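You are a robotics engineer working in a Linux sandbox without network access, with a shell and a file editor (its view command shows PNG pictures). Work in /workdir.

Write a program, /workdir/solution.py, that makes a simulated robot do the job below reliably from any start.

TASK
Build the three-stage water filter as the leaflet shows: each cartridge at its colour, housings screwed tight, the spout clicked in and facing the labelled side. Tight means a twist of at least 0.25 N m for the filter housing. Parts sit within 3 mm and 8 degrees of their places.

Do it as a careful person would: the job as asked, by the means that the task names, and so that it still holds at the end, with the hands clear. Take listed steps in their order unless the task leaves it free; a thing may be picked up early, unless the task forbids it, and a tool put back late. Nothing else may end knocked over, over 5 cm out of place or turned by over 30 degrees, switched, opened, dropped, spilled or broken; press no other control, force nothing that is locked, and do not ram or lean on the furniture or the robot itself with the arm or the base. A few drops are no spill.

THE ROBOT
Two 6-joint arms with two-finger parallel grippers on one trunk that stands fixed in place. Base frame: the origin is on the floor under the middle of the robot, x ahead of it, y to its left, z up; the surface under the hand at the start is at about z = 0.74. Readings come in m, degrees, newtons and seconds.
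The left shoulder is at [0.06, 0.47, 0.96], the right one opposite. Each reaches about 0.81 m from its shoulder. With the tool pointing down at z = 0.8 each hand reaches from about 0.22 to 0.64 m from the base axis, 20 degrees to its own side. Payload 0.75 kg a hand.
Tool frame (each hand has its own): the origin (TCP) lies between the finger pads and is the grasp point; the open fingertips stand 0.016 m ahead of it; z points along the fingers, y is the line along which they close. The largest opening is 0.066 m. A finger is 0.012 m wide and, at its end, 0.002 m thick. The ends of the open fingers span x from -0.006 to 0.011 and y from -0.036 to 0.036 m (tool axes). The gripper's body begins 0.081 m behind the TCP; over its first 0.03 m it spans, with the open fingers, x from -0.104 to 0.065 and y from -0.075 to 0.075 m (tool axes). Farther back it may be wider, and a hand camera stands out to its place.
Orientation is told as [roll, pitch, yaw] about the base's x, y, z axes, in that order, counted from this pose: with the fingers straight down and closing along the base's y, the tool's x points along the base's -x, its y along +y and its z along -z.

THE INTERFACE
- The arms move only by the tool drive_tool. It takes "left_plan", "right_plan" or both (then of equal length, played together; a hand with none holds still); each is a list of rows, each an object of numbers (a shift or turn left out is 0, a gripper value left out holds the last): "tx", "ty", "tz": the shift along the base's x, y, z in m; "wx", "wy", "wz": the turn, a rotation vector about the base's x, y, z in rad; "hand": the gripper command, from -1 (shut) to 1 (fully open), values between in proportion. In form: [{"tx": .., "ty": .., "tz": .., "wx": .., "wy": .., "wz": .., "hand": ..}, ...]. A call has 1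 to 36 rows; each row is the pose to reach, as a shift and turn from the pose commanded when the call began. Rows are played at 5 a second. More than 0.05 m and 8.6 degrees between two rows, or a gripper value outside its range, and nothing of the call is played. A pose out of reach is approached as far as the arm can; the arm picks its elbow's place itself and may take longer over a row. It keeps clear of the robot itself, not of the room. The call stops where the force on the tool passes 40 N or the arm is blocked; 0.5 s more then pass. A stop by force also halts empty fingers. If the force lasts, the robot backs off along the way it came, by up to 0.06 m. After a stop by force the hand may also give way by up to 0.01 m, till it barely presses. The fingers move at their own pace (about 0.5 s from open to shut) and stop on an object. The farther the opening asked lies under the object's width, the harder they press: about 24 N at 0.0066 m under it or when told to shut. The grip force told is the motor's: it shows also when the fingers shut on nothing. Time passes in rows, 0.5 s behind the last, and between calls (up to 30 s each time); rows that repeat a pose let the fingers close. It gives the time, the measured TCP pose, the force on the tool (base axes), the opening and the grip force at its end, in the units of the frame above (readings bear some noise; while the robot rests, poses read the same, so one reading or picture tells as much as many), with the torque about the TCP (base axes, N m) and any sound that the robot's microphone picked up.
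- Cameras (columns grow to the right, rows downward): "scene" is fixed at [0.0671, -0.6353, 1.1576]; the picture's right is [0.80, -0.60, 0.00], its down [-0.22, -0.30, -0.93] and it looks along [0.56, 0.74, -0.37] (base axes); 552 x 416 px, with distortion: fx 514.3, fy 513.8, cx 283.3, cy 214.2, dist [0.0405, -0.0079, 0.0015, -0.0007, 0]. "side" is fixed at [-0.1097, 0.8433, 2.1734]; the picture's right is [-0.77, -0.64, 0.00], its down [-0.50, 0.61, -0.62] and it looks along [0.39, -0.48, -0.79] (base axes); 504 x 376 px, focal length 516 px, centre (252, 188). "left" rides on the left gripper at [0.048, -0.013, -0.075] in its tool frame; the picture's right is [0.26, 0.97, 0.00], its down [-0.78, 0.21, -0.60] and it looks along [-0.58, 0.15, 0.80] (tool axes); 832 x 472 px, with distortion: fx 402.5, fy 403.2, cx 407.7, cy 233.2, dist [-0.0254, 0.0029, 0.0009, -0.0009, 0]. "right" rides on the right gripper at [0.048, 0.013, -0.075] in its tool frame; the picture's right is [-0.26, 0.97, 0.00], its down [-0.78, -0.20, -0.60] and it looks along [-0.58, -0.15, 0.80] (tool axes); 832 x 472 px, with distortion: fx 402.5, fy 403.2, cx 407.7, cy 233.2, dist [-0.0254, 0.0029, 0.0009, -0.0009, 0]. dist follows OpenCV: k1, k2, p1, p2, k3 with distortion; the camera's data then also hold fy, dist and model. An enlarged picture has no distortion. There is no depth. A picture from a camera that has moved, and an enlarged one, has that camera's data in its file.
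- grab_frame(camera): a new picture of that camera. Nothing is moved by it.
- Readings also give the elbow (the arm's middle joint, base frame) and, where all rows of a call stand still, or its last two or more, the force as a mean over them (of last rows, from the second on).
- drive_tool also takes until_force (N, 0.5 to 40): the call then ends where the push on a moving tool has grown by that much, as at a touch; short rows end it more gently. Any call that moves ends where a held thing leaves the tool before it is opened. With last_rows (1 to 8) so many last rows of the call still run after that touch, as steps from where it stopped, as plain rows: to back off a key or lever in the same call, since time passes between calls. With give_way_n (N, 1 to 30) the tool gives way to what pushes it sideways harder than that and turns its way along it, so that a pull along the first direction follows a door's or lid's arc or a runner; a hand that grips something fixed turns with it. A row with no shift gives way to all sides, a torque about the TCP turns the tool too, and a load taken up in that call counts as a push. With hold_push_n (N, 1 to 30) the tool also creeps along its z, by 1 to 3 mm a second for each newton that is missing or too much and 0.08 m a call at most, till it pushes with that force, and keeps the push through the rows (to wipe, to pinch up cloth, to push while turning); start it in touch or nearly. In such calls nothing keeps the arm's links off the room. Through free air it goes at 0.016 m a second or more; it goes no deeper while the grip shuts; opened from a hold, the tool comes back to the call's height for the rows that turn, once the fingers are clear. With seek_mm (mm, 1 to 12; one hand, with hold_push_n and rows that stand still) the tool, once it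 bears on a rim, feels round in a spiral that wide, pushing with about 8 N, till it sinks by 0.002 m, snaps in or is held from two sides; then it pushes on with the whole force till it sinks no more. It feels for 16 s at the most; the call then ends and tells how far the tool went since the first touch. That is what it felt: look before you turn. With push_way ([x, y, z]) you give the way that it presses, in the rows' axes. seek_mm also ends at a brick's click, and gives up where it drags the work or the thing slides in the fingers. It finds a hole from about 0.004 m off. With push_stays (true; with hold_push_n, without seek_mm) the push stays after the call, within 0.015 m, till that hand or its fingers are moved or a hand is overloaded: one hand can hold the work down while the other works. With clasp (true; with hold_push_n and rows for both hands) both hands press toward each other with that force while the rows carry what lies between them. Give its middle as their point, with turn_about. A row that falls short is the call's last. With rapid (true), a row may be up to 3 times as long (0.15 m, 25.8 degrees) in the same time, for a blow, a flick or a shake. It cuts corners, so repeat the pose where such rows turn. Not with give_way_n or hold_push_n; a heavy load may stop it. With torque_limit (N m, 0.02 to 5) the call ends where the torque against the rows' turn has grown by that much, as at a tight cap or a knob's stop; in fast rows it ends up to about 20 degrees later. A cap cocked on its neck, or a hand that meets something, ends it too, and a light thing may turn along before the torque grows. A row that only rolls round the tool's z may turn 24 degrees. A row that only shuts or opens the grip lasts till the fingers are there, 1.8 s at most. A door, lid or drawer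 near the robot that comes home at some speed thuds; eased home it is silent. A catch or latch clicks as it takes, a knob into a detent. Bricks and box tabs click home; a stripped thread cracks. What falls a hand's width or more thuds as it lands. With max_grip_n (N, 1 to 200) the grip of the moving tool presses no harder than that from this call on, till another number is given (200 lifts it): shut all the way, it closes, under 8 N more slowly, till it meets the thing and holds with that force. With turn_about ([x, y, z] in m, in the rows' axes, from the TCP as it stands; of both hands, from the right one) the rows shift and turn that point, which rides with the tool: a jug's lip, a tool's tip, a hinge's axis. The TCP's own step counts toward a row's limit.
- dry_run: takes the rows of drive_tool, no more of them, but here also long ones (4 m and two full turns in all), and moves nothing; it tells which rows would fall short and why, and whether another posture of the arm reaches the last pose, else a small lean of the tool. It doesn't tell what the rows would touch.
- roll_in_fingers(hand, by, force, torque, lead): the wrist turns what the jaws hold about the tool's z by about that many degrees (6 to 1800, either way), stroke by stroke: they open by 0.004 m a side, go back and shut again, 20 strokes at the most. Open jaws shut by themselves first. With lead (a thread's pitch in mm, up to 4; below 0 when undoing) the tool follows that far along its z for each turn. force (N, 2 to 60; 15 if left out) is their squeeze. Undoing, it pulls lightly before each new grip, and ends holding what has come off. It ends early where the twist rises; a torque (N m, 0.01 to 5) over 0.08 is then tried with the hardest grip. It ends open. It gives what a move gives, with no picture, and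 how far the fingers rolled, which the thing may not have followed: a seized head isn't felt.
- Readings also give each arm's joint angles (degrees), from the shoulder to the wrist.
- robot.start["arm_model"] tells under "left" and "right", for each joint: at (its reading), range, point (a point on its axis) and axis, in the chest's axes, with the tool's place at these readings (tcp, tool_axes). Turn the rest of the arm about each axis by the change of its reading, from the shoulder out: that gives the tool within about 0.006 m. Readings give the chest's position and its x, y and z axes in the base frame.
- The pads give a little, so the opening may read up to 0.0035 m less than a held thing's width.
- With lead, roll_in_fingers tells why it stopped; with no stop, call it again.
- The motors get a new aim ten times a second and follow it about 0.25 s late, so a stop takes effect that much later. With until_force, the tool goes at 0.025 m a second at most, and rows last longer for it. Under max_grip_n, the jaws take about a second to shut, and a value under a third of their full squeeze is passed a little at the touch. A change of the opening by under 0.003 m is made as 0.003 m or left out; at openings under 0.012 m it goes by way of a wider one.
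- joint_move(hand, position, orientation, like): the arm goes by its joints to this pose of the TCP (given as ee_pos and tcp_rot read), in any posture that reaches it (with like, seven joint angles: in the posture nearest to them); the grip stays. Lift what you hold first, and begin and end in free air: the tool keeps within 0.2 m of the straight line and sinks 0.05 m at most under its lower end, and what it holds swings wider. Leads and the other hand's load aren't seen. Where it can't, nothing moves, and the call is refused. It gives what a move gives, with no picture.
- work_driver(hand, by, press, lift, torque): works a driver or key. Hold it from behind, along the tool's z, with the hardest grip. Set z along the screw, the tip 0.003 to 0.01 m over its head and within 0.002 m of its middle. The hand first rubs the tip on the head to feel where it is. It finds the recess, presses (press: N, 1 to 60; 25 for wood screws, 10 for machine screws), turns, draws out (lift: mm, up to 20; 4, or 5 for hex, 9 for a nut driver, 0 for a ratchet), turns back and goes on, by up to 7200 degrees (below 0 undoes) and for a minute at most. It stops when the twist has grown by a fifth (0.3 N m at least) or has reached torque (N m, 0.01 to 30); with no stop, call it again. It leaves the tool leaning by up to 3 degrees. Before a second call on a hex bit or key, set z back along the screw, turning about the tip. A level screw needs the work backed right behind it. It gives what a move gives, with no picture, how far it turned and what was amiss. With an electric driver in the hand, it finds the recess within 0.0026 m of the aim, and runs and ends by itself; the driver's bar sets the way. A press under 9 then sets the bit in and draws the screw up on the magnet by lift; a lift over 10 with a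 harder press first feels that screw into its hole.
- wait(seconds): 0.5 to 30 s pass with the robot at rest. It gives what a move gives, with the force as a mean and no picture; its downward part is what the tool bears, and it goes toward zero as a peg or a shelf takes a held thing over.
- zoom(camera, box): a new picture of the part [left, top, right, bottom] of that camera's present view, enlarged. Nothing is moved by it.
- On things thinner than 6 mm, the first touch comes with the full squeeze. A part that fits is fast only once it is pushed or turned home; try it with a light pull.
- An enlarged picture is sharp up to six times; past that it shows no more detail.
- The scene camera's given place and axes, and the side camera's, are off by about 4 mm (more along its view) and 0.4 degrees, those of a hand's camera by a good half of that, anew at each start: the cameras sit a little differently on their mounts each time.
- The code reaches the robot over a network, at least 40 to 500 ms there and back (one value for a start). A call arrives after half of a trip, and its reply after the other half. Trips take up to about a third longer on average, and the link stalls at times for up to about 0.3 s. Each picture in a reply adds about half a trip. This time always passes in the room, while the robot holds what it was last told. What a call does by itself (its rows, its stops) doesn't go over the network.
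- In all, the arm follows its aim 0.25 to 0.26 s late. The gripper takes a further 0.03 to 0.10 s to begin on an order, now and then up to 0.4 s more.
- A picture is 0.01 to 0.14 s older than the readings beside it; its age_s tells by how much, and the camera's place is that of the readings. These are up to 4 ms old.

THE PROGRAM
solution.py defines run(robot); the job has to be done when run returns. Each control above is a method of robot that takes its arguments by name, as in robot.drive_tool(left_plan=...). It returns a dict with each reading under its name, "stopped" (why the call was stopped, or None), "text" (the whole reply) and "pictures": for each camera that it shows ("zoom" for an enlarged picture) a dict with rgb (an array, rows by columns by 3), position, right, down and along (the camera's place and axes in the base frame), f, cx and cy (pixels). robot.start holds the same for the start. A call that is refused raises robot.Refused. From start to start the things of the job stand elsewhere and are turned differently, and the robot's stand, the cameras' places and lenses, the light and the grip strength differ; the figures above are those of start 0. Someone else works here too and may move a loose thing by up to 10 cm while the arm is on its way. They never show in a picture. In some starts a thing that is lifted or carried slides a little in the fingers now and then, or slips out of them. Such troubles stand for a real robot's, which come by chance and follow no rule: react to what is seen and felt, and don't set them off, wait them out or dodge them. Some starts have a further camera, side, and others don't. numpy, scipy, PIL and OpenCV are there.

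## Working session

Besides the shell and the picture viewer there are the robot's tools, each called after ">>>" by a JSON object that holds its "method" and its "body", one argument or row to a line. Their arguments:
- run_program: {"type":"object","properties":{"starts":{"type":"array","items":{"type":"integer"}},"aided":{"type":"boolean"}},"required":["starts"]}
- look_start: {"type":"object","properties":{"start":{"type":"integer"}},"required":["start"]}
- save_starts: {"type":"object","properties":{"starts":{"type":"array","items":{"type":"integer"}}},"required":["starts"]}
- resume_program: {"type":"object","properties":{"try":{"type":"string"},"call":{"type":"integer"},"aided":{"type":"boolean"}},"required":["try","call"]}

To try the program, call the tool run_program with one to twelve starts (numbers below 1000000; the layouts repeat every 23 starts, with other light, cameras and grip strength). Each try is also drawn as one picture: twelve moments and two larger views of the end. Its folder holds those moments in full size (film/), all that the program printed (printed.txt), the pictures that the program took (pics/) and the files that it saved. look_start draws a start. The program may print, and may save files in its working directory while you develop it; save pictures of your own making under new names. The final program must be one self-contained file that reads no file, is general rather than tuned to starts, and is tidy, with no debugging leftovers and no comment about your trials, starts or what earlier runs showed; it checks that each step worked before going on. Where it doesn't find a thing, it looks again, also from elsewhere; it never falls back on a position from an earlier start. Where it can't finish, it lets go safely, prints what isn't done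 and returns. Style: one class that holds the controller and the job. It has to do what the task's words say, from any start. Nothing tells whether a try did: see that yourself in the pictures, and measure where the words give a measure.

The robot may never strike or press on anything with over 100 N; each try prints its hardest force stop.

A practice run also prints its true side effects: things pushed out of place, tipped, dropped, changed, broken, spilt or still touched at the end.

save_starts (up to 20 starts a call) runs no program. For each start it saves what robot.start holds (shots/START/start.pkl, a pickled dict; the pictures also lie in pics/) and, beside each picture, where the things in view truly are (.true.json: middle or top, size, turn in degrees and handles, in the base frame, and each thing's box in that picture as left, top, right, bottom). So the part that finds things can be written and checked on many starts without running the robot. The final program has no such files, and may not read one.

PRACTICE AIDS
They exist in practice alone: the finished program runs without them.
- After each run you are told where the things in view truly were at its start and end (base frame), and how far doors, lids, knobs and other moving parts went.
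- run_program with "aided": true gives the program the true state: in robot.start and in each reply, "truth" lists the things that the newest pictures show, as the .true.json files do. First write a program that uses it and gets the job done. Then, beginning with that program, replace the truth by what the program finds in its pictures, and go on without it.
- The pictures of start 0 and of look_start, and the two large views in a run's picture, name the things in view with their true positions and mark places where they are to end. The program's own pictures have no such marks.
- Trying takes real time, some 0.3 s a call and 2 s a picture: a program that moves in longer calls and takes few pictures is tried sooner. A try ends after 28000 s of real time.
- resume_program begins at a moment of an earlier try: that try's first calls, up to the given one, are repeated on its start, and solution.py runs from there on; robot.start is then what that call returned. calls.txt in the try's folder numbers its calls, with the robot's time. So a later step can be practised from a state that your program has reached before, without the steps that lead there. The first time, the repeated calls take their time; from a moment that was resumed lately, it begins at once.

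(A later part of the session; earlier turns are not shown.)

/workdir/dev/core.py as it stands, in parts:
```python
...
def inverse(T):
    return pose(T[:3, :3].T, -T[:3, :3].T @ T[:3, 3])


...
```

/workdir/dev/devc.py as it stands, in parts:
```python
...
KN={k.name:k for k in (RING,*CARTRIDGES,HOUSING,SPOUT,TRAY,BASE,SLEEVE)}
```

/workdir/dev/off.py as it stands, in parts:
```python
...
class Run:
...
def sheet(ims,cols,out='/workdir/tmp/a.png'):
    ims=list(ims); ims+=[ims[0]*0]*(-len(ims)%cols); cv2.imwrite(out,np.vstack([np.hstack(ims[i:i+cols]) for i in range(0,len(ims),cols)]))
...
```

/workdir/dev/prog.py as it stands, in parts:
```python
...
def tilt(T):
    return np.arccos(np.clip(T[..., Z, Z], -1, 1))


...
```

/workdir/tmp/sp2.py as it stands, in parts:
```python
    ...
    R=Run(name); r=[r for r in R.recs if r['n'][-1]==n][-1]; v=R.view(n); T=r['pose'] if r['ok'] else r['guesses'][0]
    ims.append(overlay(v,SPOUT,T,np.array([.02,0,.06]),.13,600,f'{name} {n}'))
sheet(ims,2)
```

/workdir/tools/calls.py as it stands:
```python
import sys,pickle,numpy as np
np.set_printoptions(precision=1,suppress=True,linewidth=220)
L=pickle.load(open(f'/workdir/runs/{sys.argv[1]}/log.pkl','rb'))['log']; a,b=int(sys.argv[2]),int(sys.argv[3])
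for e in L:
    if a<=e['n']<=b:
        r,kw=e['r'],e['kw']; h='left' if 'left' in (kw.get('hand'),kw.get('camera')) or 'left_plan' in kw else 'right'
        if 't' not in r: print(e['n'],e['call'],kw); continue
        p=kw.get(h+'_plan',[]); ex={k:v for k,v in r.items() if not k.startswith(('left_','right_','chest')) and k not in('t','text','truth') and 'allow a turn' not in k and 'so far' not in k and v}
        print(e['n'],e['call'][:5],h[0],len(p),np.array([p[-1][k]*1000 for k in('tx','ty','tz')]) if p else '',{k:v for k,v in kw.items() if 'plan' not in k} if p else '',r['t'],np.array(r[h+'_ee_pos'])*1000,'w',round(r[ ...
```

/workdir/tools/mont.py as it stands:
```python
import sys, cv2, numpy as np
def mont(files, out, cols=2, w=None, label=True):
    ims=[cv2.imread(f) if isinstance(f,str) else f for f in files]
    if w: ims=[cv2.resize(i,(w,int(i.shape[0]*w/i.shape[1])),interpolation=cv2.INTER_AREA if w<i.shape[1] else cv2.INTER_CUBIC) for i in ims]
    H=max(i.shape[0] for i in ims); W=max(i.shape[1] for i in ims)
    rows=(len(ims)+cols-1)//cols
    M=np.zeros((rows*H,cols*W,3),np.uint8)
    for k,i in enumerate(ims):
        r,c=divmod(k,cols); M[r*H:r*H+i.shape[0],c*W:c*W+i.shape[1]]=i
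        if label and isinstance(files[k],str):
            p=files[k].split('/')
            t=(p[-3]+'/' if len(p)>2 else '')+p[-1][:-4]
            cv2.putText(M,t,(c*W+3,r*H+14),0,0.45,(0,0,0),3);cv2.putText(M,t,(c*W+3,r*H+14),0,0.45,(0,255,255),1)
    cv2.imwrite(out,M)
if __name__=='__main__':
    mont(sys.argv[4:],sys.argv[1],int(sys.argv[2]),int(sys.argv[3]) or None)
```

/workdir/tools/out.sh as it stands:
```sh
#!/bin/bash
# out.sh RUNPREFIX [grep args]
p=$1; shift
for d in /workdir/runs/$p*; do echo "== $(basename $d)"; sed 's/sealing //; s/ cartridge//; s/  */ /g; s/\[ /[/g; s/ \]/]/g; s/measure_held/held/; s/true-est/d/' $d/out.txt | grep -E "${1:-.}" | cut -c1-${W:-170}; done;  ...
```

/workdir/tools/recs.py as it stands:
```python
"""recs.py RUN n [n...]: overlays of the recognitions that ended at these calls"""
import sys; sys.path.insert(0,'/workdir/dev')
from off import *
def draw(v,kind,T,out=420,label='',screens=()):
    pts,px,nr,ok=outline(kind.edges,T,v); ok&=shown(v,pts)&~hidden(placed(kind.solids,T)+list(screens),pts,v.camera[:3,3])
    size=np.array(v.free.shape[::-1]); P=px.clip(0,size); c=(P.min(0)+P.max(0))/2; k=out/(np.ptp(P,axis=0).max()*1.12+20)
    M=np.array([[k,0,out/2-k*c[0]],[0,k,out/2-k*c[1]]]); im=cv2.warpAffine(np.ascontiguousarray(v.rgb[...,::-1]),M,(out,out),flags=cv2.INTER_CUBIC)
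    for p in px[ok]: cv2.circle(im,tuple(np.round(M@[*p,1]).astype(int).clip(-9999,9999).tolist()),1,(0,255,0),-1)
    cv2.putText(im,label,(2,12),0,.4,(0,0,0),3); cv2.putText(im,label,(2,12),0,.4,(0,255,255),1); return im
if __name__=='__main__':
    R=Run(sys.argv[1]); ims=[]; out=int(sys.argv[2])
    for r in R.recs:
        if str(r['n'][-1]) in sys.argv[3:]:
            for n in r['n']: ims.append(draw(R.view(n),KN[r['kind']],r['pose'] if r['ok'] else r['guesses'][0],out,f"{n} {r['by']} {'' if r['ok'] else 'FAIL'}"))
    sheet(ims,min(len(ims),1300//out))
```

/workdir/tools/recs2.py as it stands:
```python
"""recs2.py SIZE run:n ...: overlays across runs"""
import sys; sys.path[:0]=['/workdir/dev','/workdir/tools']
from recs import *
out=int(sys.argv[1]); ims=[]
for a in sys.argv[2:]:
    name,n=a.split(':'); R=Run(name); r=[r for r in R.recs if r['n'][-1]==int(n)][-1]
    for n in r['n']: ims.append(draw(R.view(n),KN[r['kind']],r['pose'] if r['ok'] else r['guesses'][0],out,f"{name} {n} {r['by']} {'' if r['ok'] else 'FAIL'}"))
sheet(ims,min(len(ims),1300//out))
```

```bash
cd /workdir && for s in 2 5 6 7; do W=135 tools/out.sh 027_start$s 'HOLD|Trying|HEARD|STOP|SEARCH|CLICK|FAIL|Not|held|STEP.*FAIL' | grep -v -E 'base FAIL|(HOLD|held) ?[0-9]* ring|(HOLD|held) ?[0-9]* (black|white)' | awk '{k=$0; gsub(/[-0-9. ]+/,"",k); c[k]++; if(c[k]<=2 || ($1=="HOLD"||$3=="held") && c[k]<=6) print}' ; done; python3 tools/recs2.py 430 027_start1:479 027_start1:500 027_start1:559 027_start3:606 027_start3:418 027_start3:423
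```

```text
== 027_start2
 rec 55 spot tray FAIL e0.12 c0.46 est [-331.9 95.4 7.] t0.0 d [25.9 -84.1 0.] t0.0
SEARCH 55 tray
STOP l 109 [-128.3 -28.4 48.1] q6 73 w 46.5 24.5 F [3.5, -0.9, 0.2] tz 0.16 stopped: stopped in row 18 (left hand): the force on the to
STOP l 174 [66.2 23.7 47.7] q6 -94 w 46.7 23.8 F [1.7, -4.2, 0.7] tz -0.17 stopped: stopped in row 12 (left hand): the force on the too
STOP l 187 [71.6 34.2 47.7] q6 -90 w 46.0 22.9 F [3.4, -12.6, 0.3] tz 0.24 stopped: stopped in row 14 (left hand): the force on the too
 rec 271 inspect ring FAIL e0.47 c0.28 est [60. -0. 31.2] t0.0 d [-0.1 -0.7 7.8] t15.0
HOLD 339 orange left lean 20/20 camz -0.3 z62 q [-11. 36. 90. 17. 42. -50.] slant 0
 rec 348 held orange OK e0.75 c0.69 est [61.8 -1.6 121.5] t0.7 d [-0.1 -0.5 0.5] t1.0
HOLD 419 housing right lean 20/20 camz -0.3 z72 q [32. 49. 63. -20. 62. 73.] slant 0
 rec 428 held housing OK e0.61 c0.30 est [-107.7 -4.2 208.8] t1.4 d [0.2 0.4 0.2] t1.0
HOLD 484 housing right lean 30/30 camz -0.5 z84 q [22. 52. 58. 1. 42. -1.] slant 0
 rec 492 held housing OK e0.64 c0.48 est [-21.7 -1.5 199.9] t1.7 d [0.6 -0.6 0.1] t2.0
HOLD 545 housing right lean 20/70 camz 0.9 z72 q [36. 52. 67. -14. 79. 145.] slant 0
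 rec 556 held housing OK e0.69 c0.51 est [59.8 1.1 209.6] t0.8 d [-0.7 -0. 0.4] t1.0
HOLD 605 spout right lean 2/0 camz -0.0 z122 q [16. 44. 59. -1. 75. -159.] slant 0
 rec 616 held spout OK e0.64 c0.73 est [158.2 2.4 133.9] t2.2 yaw -0.1 d [-1.1 -1.6 -0.9] t3.0
HEARD 637 snap
CLICK 627 638 True [-3, -1, 3, 7, 8, 11, 12, 16, 19, 26, -5]
17:24
== 027_start5
HOLD 221 orange left lean 20/20 camz -0.3 z62 q [-22. 35. 91. 24. 42. -59.] slant 0
 rec 233 held orange OK e0.74 c0.71 est [60.1 -2.4 123.2] t0.5 d [-1.1 0.3 -0.2] t1.0
HOLD 307 housing right lean 30/30 camz -0.5 z84 q [24. 36. 88. -34. 42. 76.] slant 0
 rec 316 held housing OK e0.62 c0.49 est [-109.6 -0.7 205.9] t0.3 d [0.5 -1.7 0.1] t1.0
HOLD 373 housing right lean 20/20 camz -0.3 z72 q [13. 52. 57. 4. 51. -4.] slant 0
 rec 385 held housing OK e0.62 c0.35 est [-24.3 0.4 210.2] t0.9 d [0.2 0.3 0.8] t1.0
HOLD 445 housing right lean 40/50 camz -0.8 z72 q [2. 32. 119. 60. 49. 39.] slant 0
STOP r 458 [315. -111.7 69.3] q6 45 w 0.0 26.1 F [2.1, 0.7, 1.1] tz -0.04 stopped: stopped in row 8 (right hand): the held thing left t
Trying again, since stopped in row 8 (right hand): the held thing left the tool; the commanded pose is now the measured one.
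 rec 471 inspect housing FAIL e0.11 c0.35 est [301.2 -106.9 69.6] t90.5 d [-2.7 0.3 -41.6] t90.0
 rec 471 inspect housing FAIL e0.11 c0.35 est [301.2 -106.9 69.6] t90.5 d [-2.7 0.3 -41.6] t90.0
SEARCH 471 housing
HOLD 482 housing right lean 40/50 camz -0.8 z72 q [2. 32. 118. 58. 50. 39.] slant 0
STOP r 490 [302.2 -101.4 105.9] q6 40 w 0.0 25.3 F [0.3, -0.5, -0.2] tz -0.02 stopped: stopped in row 4 (right hand): the held thing le
Trying again, since stopped in row 4 (right hand): the held thing left the tool; the commanded pose is now the measured one.
SEARCH 503 housing
HOLD 514 housing right lean 40/50 camz -0.8 z72 q [5. 33. 118. 58. 51. 40.] slant 0
 rec 524 held housing OK e0.54 c0.45 est [58.6 0.2 209.3] t1.7 d [-1.8 2.1 0.7] t0.0
STOP r 543 [62.7 1.8 141.4] q6 -6 w 0.0 22.1 F [-1.4, -2.9, -0.5] tz 0.02 stopped: stopped in row 24 (right hand): the held thing left 
 rec 564 spot housing FAIL e0.20 c0.04 est [54.3 2.1 101.8] t2.0 d [-78.5 -1.5 -10.8] t0.0
 rec 564 spot housing FAIL e0.20 c0.04 est [54.3 2.1 101.8] t2.0 d [-78.5 -1.5 -10.8] t0.0
Trying again, since the housing doesn't sit right.
HOLD 587 housing left lean 23/80 camz 1.0 z72 q [-41. 58. 56. -9. 46. 93.] slant 0
 rec 599 held housing OK e0.69 c0.27 est [44.7 146.6 60.] t90.0 d [-1.5 1.4 -0.] t90.0
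STOP l 600 [-103.2 254. 84.] q6 110 w 0.0 26.0 F [-4.0, 2.5, 0.4] tz 0.06 stopped: stopped in row 8 (left hand): the held thing left th
Trying again, since stopped in row 8 (left hand): the held thing left the tool; the commanded pose is now the measured one.
HOLD 625 housing left lean 51/40 camz -0.6 z104 q [-16. 63. 55. -55. 64. -32.] slant 0
 rec 634 held housing OK e0.58 c0.61 est [66.4 5. 197.5] t15.7 d [-7.8 -1.3 12.5] t1.0
Trying again, since the housing has slipped in the fingers.
 rec 644 held housing OK e0.55 c0.61 est [74.8 23.3 210.1] t1.3 d [-15.2 -35.7 9.9] t16.0
Trying again, since the housing isn't to be seen.
Trying again, since the housing doesn't sit right.
HOLD 771 housing right lean 4/90 camz -1.0 z72 q [-30. 12. 142. -7. 25. 161.] slant 0
HOLD 838 spout right lean 32/30 camz 0.5 z122 q [6. 25. 99. -9. 23. -162.] slant 0
 rec 850 held spout FAIL e0.00 c0.00 est [159.2 -1.4 134.6] t0.5 yaw -0.2 d [-0.2 2.8 -0.6] t3.0
Trying again, since the spout isn't seen in the fingers.
 rec 862 held spout FAIL e0.00 c0.00 est [158.8 0.7 137.3] t0.1 yaw -0.2 d [-0.7 3.3 -0.3] t3.0
Trying again, since the spout isn't seen in the fingers.
 rec 875 held spout FAIL e0.00 c0.00 est [158.7 1.8 139.1] t0.5 yaw -0.0 d [-0.2 3.2 -1.1] t4.0
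 rec 888 held spout FAIL e0.00 c0.00 est [156.8 -0.3 139.2] t0.2 yaw -0.4 d [-0.2 7. -3.2] t10.0
 rec 900 held spout FAIL e0.00 c0.00 est [158.3 0.9 138.] t0.2 yaw -0.1 d [0.1 7.2 -4.] t9.0
 rec 912 held spout FAIL e0.00 c0.00 est [157.9 0.8 138.] t0.3 yaw -0.2 d [-0.8 6.8 -4.] t10.0
 rec 960 held spout OK e0.64 c0.55 est [157.1 15.7 134.3] t16.3 yaw -0.2 d [-0.2 -0.1 -1.3] t17.0
 rec 969 inspect spout FAIL e0.66 c0.74 est [125.3 -1.8 104.] t0.2 yaw 0.3 d [0.9 -1.4 2.] t3.0
Trying again, since the spout doesn't sit right.
HEARD 988 snap
CLICK 979 989 True [-2, -3, -3, 2, 7, 8, 11, 12, 15, -4]
17:24
== 027_start6
STOP l 73 [91.9 -61.7 43.5] q6 98 w 46.0 31.7 F [9.3, -13.7, -2.3] tz 0.43 stopped: stopped in row 24 (left hand): the force on the too
HOLD 221 orange left lean 20/20 camz -0.3 z62 q [-13. 35. 92. 15. 40. -47.] slant 0
 rec 232 held orange OK e0.73 c0.77 est [59.1 -2.2 120.9] t0.5 d [0.1 0.6 0.1] t1.0
HOLD 296 housing right lean 20/20 camz -0.3 z72 q [31. 49. 62. -19. 64. 69.] slant 0
 rec 304 held housing OK e0.61 c0.48 est [-108.4 -0.4 217.7] t1.1 d [1. 0.3 0.3] t1.0
HOLD 360 housing right lean 30/30 camz -0.5 z84 q [20. 52. 58. 5. 44. -10.] slant 0
 rec 369 held housing OK e0.63 c0.52 est [-23.4 1.6 206.9] t0.3 d [0.3 1.1 0.1] t1.0
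HOLD 421 housing right lean 60/30 camz 0.5 z84 q [-3. 45. 105. 78. 66. -147.] slant 0
 rec 435 held housing OK e0.60 c0.72 est [74.6 7. 215.8] t23.1 d [-16.6 -6.6 -6.8] t1.0
 rec 441 held housing OK e0.50 c0.73 est [59.5 1.1 210.1] t0.7 d [-16.1 -7. -1.1] t22.0
 rec 456 held housing OK e0.60 c0.69 est [56.2 -1.3 210.4] t2.3 d [-10.1 -6.2 -1.4] t14.0
 rec 462 held housing OK e0.65 c0.66 est [46.4 -5.6 208.5] t4.4 d [2.6 1. 1.5] t2.0
HOLD 515 spout right lean 12/10 camz 0.2 z122 q [17. 37. 73. -5. 62. -155.] slant 0
 rec 525 held spout OK e0.64 c0.77 est [155.9 1.1 120.] t3.5 yaw 0.5 d [-0.8 -1.3 17.] t1.0
HEARD 549 snap
CLICK 540 550 True [-3, -2, 3, 9, 10, 12, 14, 16, 18, -5]
17:24
== 027_start7
HOLD 255 orange left lean 20/20 camz -0.3 z62 q [-9. 33. 95. 16. 38. -52.] slant 0
 rec 266 held orange OK e0.73 c0.77 est [57.8 -0.4 118.] t0.6 d [-0.1 -0.9 0.] t1.0
HOLD 331 housing right lean 20/20 camz -0.3 z72 q [29. 37. 86. -16. 42. 46.] slant 0
 rec 342 held housing OK e0.63 c0.45 est [-107.1 1.7 213.6] t0.8 d [1.5 -0.9 0.4] t1.0
HOLD 394 housing right lean 20/20 camz -0.3 z72 q [20. 50. 61. 1. 50. 1.] slant 0
 rec 405 held housing OK e0.64 c0.48 est [-28. 2.3 199.3] t12.7 d [6.6 -3.2 12.7] t1.0
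 rec 416 inspect housing FAIL e0.51 c0.50 est [-25.5 0. 96.6] t0.6 d [7.4 -3.2 5.4] t1.0
HOLD 460 housing right lean 20/90 camz -1.0 z72 q [28. 32. 106. -20. 26. 136.] slant 0
 rec 470 held housing OK e0.50 c0.23 est [50.1 10.3 223.9] t13.3 d [11.5 -9.5 -13.9] t0.0
 rec 490 inspect housing FAIL e0.28 c0.00 est [60. 2.4 85.7] t1.5 d [-83. -2.1 5.3] t0.0
SEARCH 490 housing
 rec 497 spot housing FAIL e0.33 c0.02 est [60. 2.4 85.7] t1.5 d [-83. -2.1 5.3] t0.0
 rec 497 spot housing FAIL e0.33 c0.02 est [60. 2.4 85.7] t1.5 d [-83. -2.1 5.3] t0.0
Trying again, since the housing doesn't sit right.
HOLD 547 housing right lean 40/50 camz -0.8 z72 q [12. 26. 135. 43. 53. 22.] slant 0
 rec 557 held housing OK e0.56 c0.50 est [59. 0.3 217.3] t2.2 d [1.2 0.2 0.7] t3.0
HOLD 614 spout right lean 22/20 camz 0.3 z122 q [18. 25. 96. -15. 40. -142.] slant 0
STOP r 622 [394.9 -18.1 164.7] q6 -144 w 0.0 21.5 F [-1.4, -0.9, -0.7] tz 0.06 stopped: stopped in row 8 (right hand): the held thing l
Trying again, since stopped in row 8 (right hand): the held thing left the tool; the commanded pose is now the measured one.
 rec 635 inspect spout FAIL e0.16 c0.77 est [401.9 -11.1 117.5] t2.0 yaw -42.9 d [14.8 -12.5 -103.5] t88.0
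HOLD 635 spout right lean 20/0 camz 0.0 z122 q [21. 22. 102. -17. 42. 7.] slant 0
 rec 637 pick spout FAIL e0.23 c0.77 est [382.5 -25.2 79.] t20.0 yaw -4.9 d [34.2 1.6 -65.] t88.0
Trying again, since the spout is no longer where it was.
 rec 647 inspect spout FAIL e0.10 c0.87 est [382.5 -25.2 79.] t20.0 yaw -4.9 d [34.2 1.6 -65.] t88.0
SEARCH 647 spout
HOLD 670 spout right lean 18/60 camz 0.9 z103 q [10. 31. 108. -13. 25. -4.] slant 0
 rec 677 held spout FAIL e0.40 c0.00 est [431.1 -59.4 52.4] t75.0 yaw -99.4 d [-11.5 29.3 3.6] t88.0
Trying again, since the spout isn't seen in the fingers.
 rec 685 held spout FAIL e0.35 c0.00 est [372.3 -287.6 254.8] t59.4 yaw -124.7 d [-5.3 -3. 7.2] t73.0
Trying again, since the spout isn't seen in the fingers.
 rec 694 held spout FAIL e0.33 c0.00 est [379.2 -284.8 255.] t59.5 yaw -123.7 d [-12.8 -6.7 8.] t73.0
 rec 703 held spout FAIL e0.33 c0.00 est [372.7 -286.6 255.2] t59.5 yaw -124.6 d [-6.3 -4.8 7.8] t73.0
 rec 711 held spout FAIL e0.33 c0.00 est [372.7 -286.5 255.3] t59.6 yaw -124.6 d [-6.3 -4.9 7.7] t73.0
 rec 718 held spout FAIL e0.33 c0.00 est [372.7 -286.5 255.3] t59.6 yaw -124.6 d [-5.9 -4.6 7.7] t72.0
STEP 785 spout FAILED t2112 
Not fitted: spout.
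17:24
```

View /workdir/tmp/a.png

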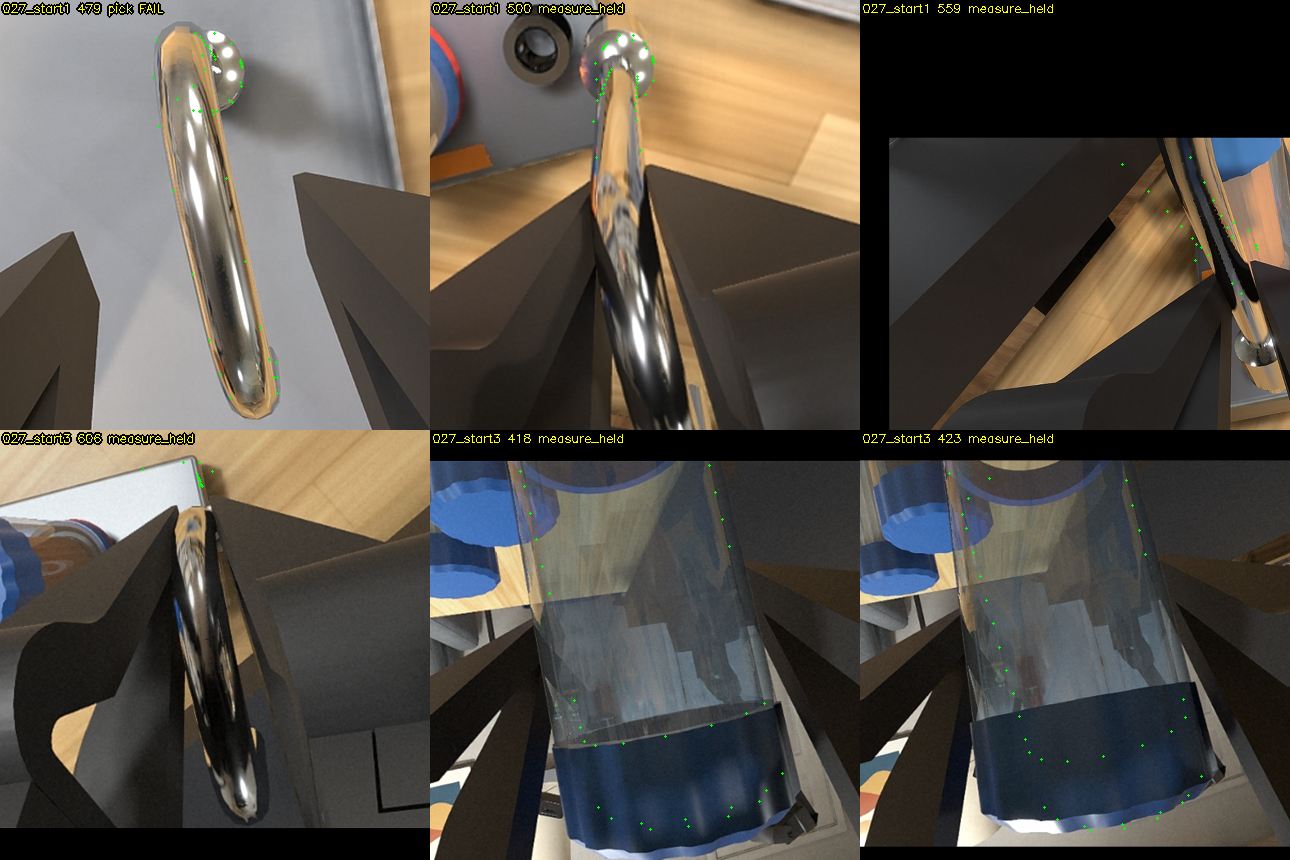

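```bash
cd /workdir && python3 tools/calls.py 027_start5 524 545 | cut -c1-150; grep -E ' (53[0-9]|54[0-9]|55[0-9]|57[0-9]|58[0-9]) ' runs/027_start5/out.txt | cut -c1-140; cat > tmp/v.py <<'EOF'
import sys; sys.path.insert(0,'dev')
from off import *
w=int(sys.argv[1]); ims=[]
for a in sys.argv[2:]:
    name,ns=a.split(':'); R=Run(name)
    for n in ns.split(','):
        n=min(R.m,key=lambda k:abs(k-int(n))); im=cv2.resize(cv2.imread(R.files[n]),(w,w*472//832),interpolation=cv2.INTER_AREA)
        cv2.putText(im,f'{name} {n}',(2,12),0,.4,(0,0,0),3); cv2.putText(im,f'{name} {n}',(2,12),0,.4,(0,255,255),1); ims.append(im)
sheet(ims,min(len(ims),1300//w))
EOF
python3 tmp/v.py 430 027_start5:535,549,551,560,585,587
```

```text
524 grab_frame {'camera': 'right'}
525 drive r 3 [  4.8  -4.3 -10.4] {} 1220.4 [394.  -47.9 961.9] w 54.1 32.8 F [0.3, 1.1, 2.2] [-0.12, 0.08, 0.01] [ 35.6  26.   88.1  60.2  59.3 -98.5
526 drive r 5 [  0.2   0.2 -13.2] {} 1222.0 [394.6 -47.6 948. ] w 54.1 32.6 F [0.4, 1.1, 2.7] [-0.1, 0.12, 0.05] [  35.6   27.2   89.    61.4   58.2 -
527 drive r 12 [  0.8   0.9 -77.3] {} 1225.0 [394.9 -47.4 870.6] w 54.1 32.7 F [-0.3, 0.5, 2.8] [-0.08, 0.09, 0.06] [  35.6   34.8   92.6   68.4   53.
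528 drive r 14 [ -0.3  -0.5 -17.7] {} 1228.4 [394.8 -45.9 863.4] w 54.1 33.1 F [-2.4, -2.0, 11.2] [-0.25, 0.46, 0.08] [  35.7   35.8   93.    70.5   5
529 drive r 2 [0. 0. 0.] {} 1230.0 [394.7 -46.  863.5] w 66.0 0.0 F [-0.2, 0.0, 0.2] [-0.05, 0.02, -0.02] [  35.7   35.7   93.1   70.5   52.5 -114.9] 
530 drive r 10 [ 2.2  1.4 83.9] {} 1232.5 [393.2 -48.2 920.7] w 66.0 0.0 F [0.2, 0.4, -5.0] [0.05, -0.11, -0.06] [  35.6   29.3   91.2   64.    56.  -
531 drive r 16 [-98.4 -62.2  85.1] {} 1236.4 [ 302.1 -110.1 1024. ] w 66.0 0.0 F [1.5, 1.4, 3.4] [-0.16, 0.04, 0.09] [52.2  8.  87.7  8.7 74.7 24.7] 
532 zoom {'camera': 'right', 'box': [261, 74, 607, 270]}
533 drive r 20 [115.8   5.2  40.6] {} 1241.1 [ 413.5 -103.  1059. ] w 66.0 0.1 F [-6.7, -5.6, -3.9] [0.0, 0.06, -0.08] [  45.7   20.4   63.5    1.    
534 zoom {'camera': 'right', 'box': [278, 45, 584, 218]}
535 drive r 16 [ -29.5   63.  -127.5] {} 1245.2 [388.6 -45.  934.2] w 66.0 0.1 F [-3.0, -3.8, 1.6] [-0.12, 0.05, 0.12] [51.4 38.9 55.4  2.5 84.8 -7.9]
536 drive r 2 [-1.3 -0.6 -3.1] {} 1246.2 [387.6 -45.5 928.9] w 66.0 0.1 F [-8.6, -11.1, -1.7] [0.12, 0.0, 0.0] [51.4 39.4 55.4  2.5 85.1 -7.9] 
537 drive r 2 [-0.1  0.1  6.9] {} 1247.2 [387.1 -45.  929. ] w 66.0 0.1 F [-4.3, -6.2, -2.4] [0.12, -0.01, 0.0] [51.5 39.4 55.3  2.3 85.1 -7.9] 
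538 drive r 7 [ -1.   -0.9 -50.1] {} 1249.1 [384.6 -43.8 889.4] w 66.0 0.1 F [0.8, 0.1, 3.3] [-0.11, 0.14, 0.04] [51.9 40.6 60.9  2.3 78.2 -8. ] 
539 drive r 21 [-0.2 -0.1 -0.1] {} 1253.9 [382.  -45.7 884. ] w 66.0 0.0 F [-2.2, -0.7, 0.0] [-0.12, 0.05, -0.13] [  51.9   40.7   61.9    2.5   77.7 
540 drive r 2 [ 6.6 -0.8  0.8] {} 1254.9 [385.5 -45.5 884.1] w 66.0 0.0 F [-4.4, -3.8, 0.9] [-0.08, 0.15, -0.06] [  51.9   40.7   61.9    1.8   77.  -
541 drive r 2 [1.5 0.2 0.4] {} 1255.9 [387.  -44.5 885.1] w 66.0 0.1 F [-4.7, -5.1, 1.0] [-0.11, 0.04, -0.02] [  51.7   40.7   61.7    2.    76.8 -150
542 drive r 2 [0. 0. 0.] {} 1257.0 [387.2 -44.2 885.7] w 50.6 33.2 F [-3.5, -2.7, -0.3] [-0.09, -0.04, 0.05] [  51.7   40.7   61.5    2.1   76.9 -150.
543 drive r 36 [-0.4 -0.7 -3.5] {'torque_limit': 0.15} 1264.6 [389.9 -46.5 884. ] w 0.0 22.1 F [-1.4, -2.9, -0.5] [0.11, -0.05, 0.02] [51.4 40.8 61.6 
544 joint r 0   1265.3 [389.6 -47.1 884.8] w 0.0 22.3 F [-6.4, -7.1, -2.3] [0.12, 0.0, -0.01] [51.4 40.8 61.5  1.8 77.2 -6.3] 
545 joint l 0   1266.1 [ 298.1  484.8 1021.7] w 66.0 0.0 F [-1.9, -1.1, -1.3] [0.01, -0.1, 0.05] [ -1.4 -21.7 119.3  -2.6  83.4  -4. ] 
 rec 534 inspect housing OK e0.84 c0.43 est [ 54.3   2.1 101.8] t2.0 true-est [-0.7  0.6  0.2] t2.0
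STOP r 543 [ 62.7   1.8 141.4] q6 -6 w 0.0 22.1 F [-1.4, -2.9, -0.5] tz 0.02 stopped: stopped in row 24 (right hand): the held thing left th
 rec 552 inspect base OK e0.72 c0.49 est [ 0.   0.  30.5] t0.9 true-est [-0. -0. -0.] t0.0
 rec 556 inspect housing FAIL e0.11 c0.00 est [ 54.3   2.1 101.8] t2.0 true-est [-78.5  -1.5 -10.8] t0.0
 rec 556 inspect housing FAIL e0.11 c0.00 est [ 54.3   2.1 101.8] t2.0 true-est [-78.5  -1.5 -10.8] t0.0
SEARCH 556 housing
 rec 573 spot housing OK e0.71 c0.55 est [ 46.1 148.6  26.6] t89.7 true-est [-0.2  0.3  1.4] t90.0
 rec 577 inspect housing OK e0.74 c0.45 est [ 46.2 147.7  28.5] t90.9 true-est [-0.3  1.3 -0.5] t90.0
 rec 583 inspect base OK e0.75 c0.55 est [ 0.   0.  30.5] t1.3 true-est [0. 0. 0.] t0.0
 rec 587 inspect housing OK e0.72 c0.53 est [ 46.3 147.8  28.3] t90.9 true-est [-0.3  1.2 -0.3] t90.0
HOLD 587 housing left lean 23/80 camz 1.0 z72 q [-41.  58.  56.  -9.  46.  93.] slant 0
```

View /workdir/tmp/a.png

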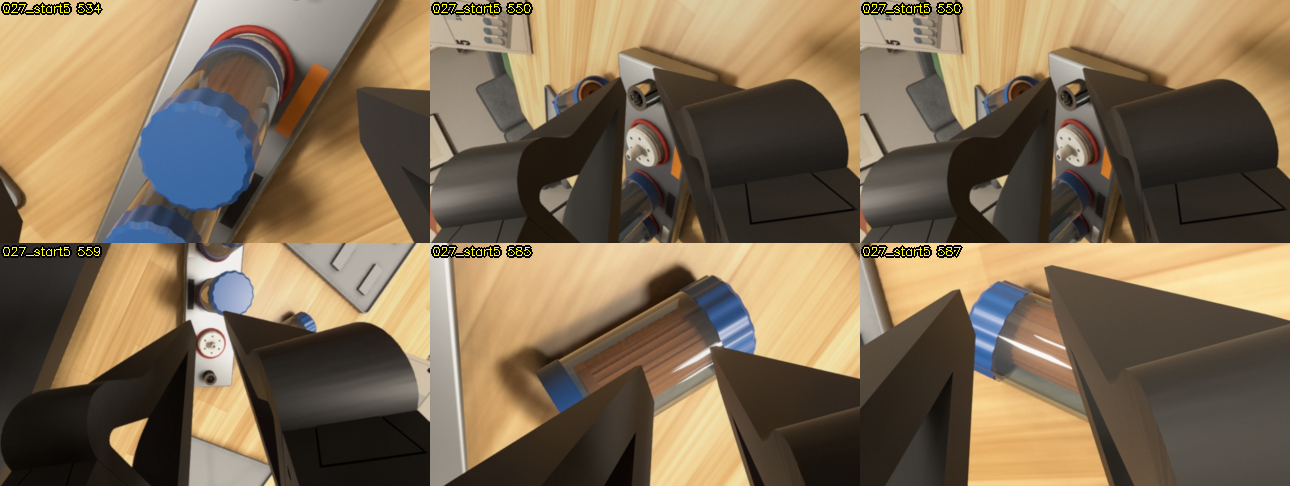

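```bash
cd /workdir && cat > tmp/st.py <<'EOF'
import sys; sys.path.insert(0,'dev')
from off import *
import os
W=[];M={}
for run in sorted(glob.glob('runs/02[4-9]*')+glob.glob('runs/0[3-9]*')):
    try: R=Run(os.path.basename(run))
    except Exception: continue
    for i,e in enumerate(R.log):
        if 'torque_limit' in e['kw'] and 'torque_limit' not in R.log[i-1]['kw']:
            h='left' if 'left_plan' in e['kw'] else 'right'; W.append(round(R.log[i-1]['r'][h+'_width']*1000,1))
    for r in R.recs:
        K=KN[r['kind']]
        if r['by']=='inspect' and r['ok'] and K not in(BASE,TRAY):
            B=dict(r['things'])['base']; p=(inverse(B)@r['pose'])[:3,3]; m=min(np.hypot(p[0]-x,p[1]) for x in K.places)
            if m<.012: M.setdefault((K.name.split()[-1],p[2]-K.seat>.003),[]).append((m*1000,(p[2]-K.seat)*1000,tilt(r['pose'])/DEG))
print(np.sort(W)[:6],np.sort(W)[-4:],len(W))
for k,v in M.items(): v=np.array(v); print(k,len(v),'miss',np.sort(v[:,0])[-6:].round(1),'z',np.percentile(v[:,1],[0,10,90,100]).round(1),'tilt',np.sort(v[:,2])[-4:].round(1))
EOF
python3 tmp/st.py; python3 tmp/v.py 430 027_start1:520,579,583,790 027_start3:631,639,651 027_start7:647,668
```

```text
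[50.6 54.1 54.1 54.1 54.2 54.2] [55.3 55.3 55.3 55.3] 222
('cartridge', np.False_) 36 miss [1.1 1.1 1.2 1.2 1.2 1.3] z [-0.6 -0.4  0.1  0.6] tilt [0.2 0.2 0.2 0.3]
('housing', np.True_) 31 miss [1.1 1.3 1.4 4.1 5.4 5.6] z [ 7.2  7.5  8.5 10.6] tilt [0.6 0.7 1.9 2. ]
('housing', np.False_) 46 miss [1.4 1.6 1.7 1.7 1.8 2. ] z [-0.7 -0.5  0.3  2.9] tilt [0.5 0.5 0.6 1.4]
('spout', np.False_) 14 miss [1.1 1.1 1.2 1.3 1.3 2.8] z [-2.7 -1.   1.5  1.8] tilt [3.  3.1 3.2 3.2]
('ring', np.False_) 39 miss [1.4 1.4 1.4 1.4 1.7 1.8] z [-1.6 -0.8  0.8  1.6] tilt [5.5 5.6 5.9 6.1]
('ring', np.True_) 1 miss [0.7] z [7.6 7.6 7.6 7.6] tilt [15.2]
('spout', np.True_) 1 miss [6.9] z [6.5 6.5 6.5 6.5] tilt [94.]
```

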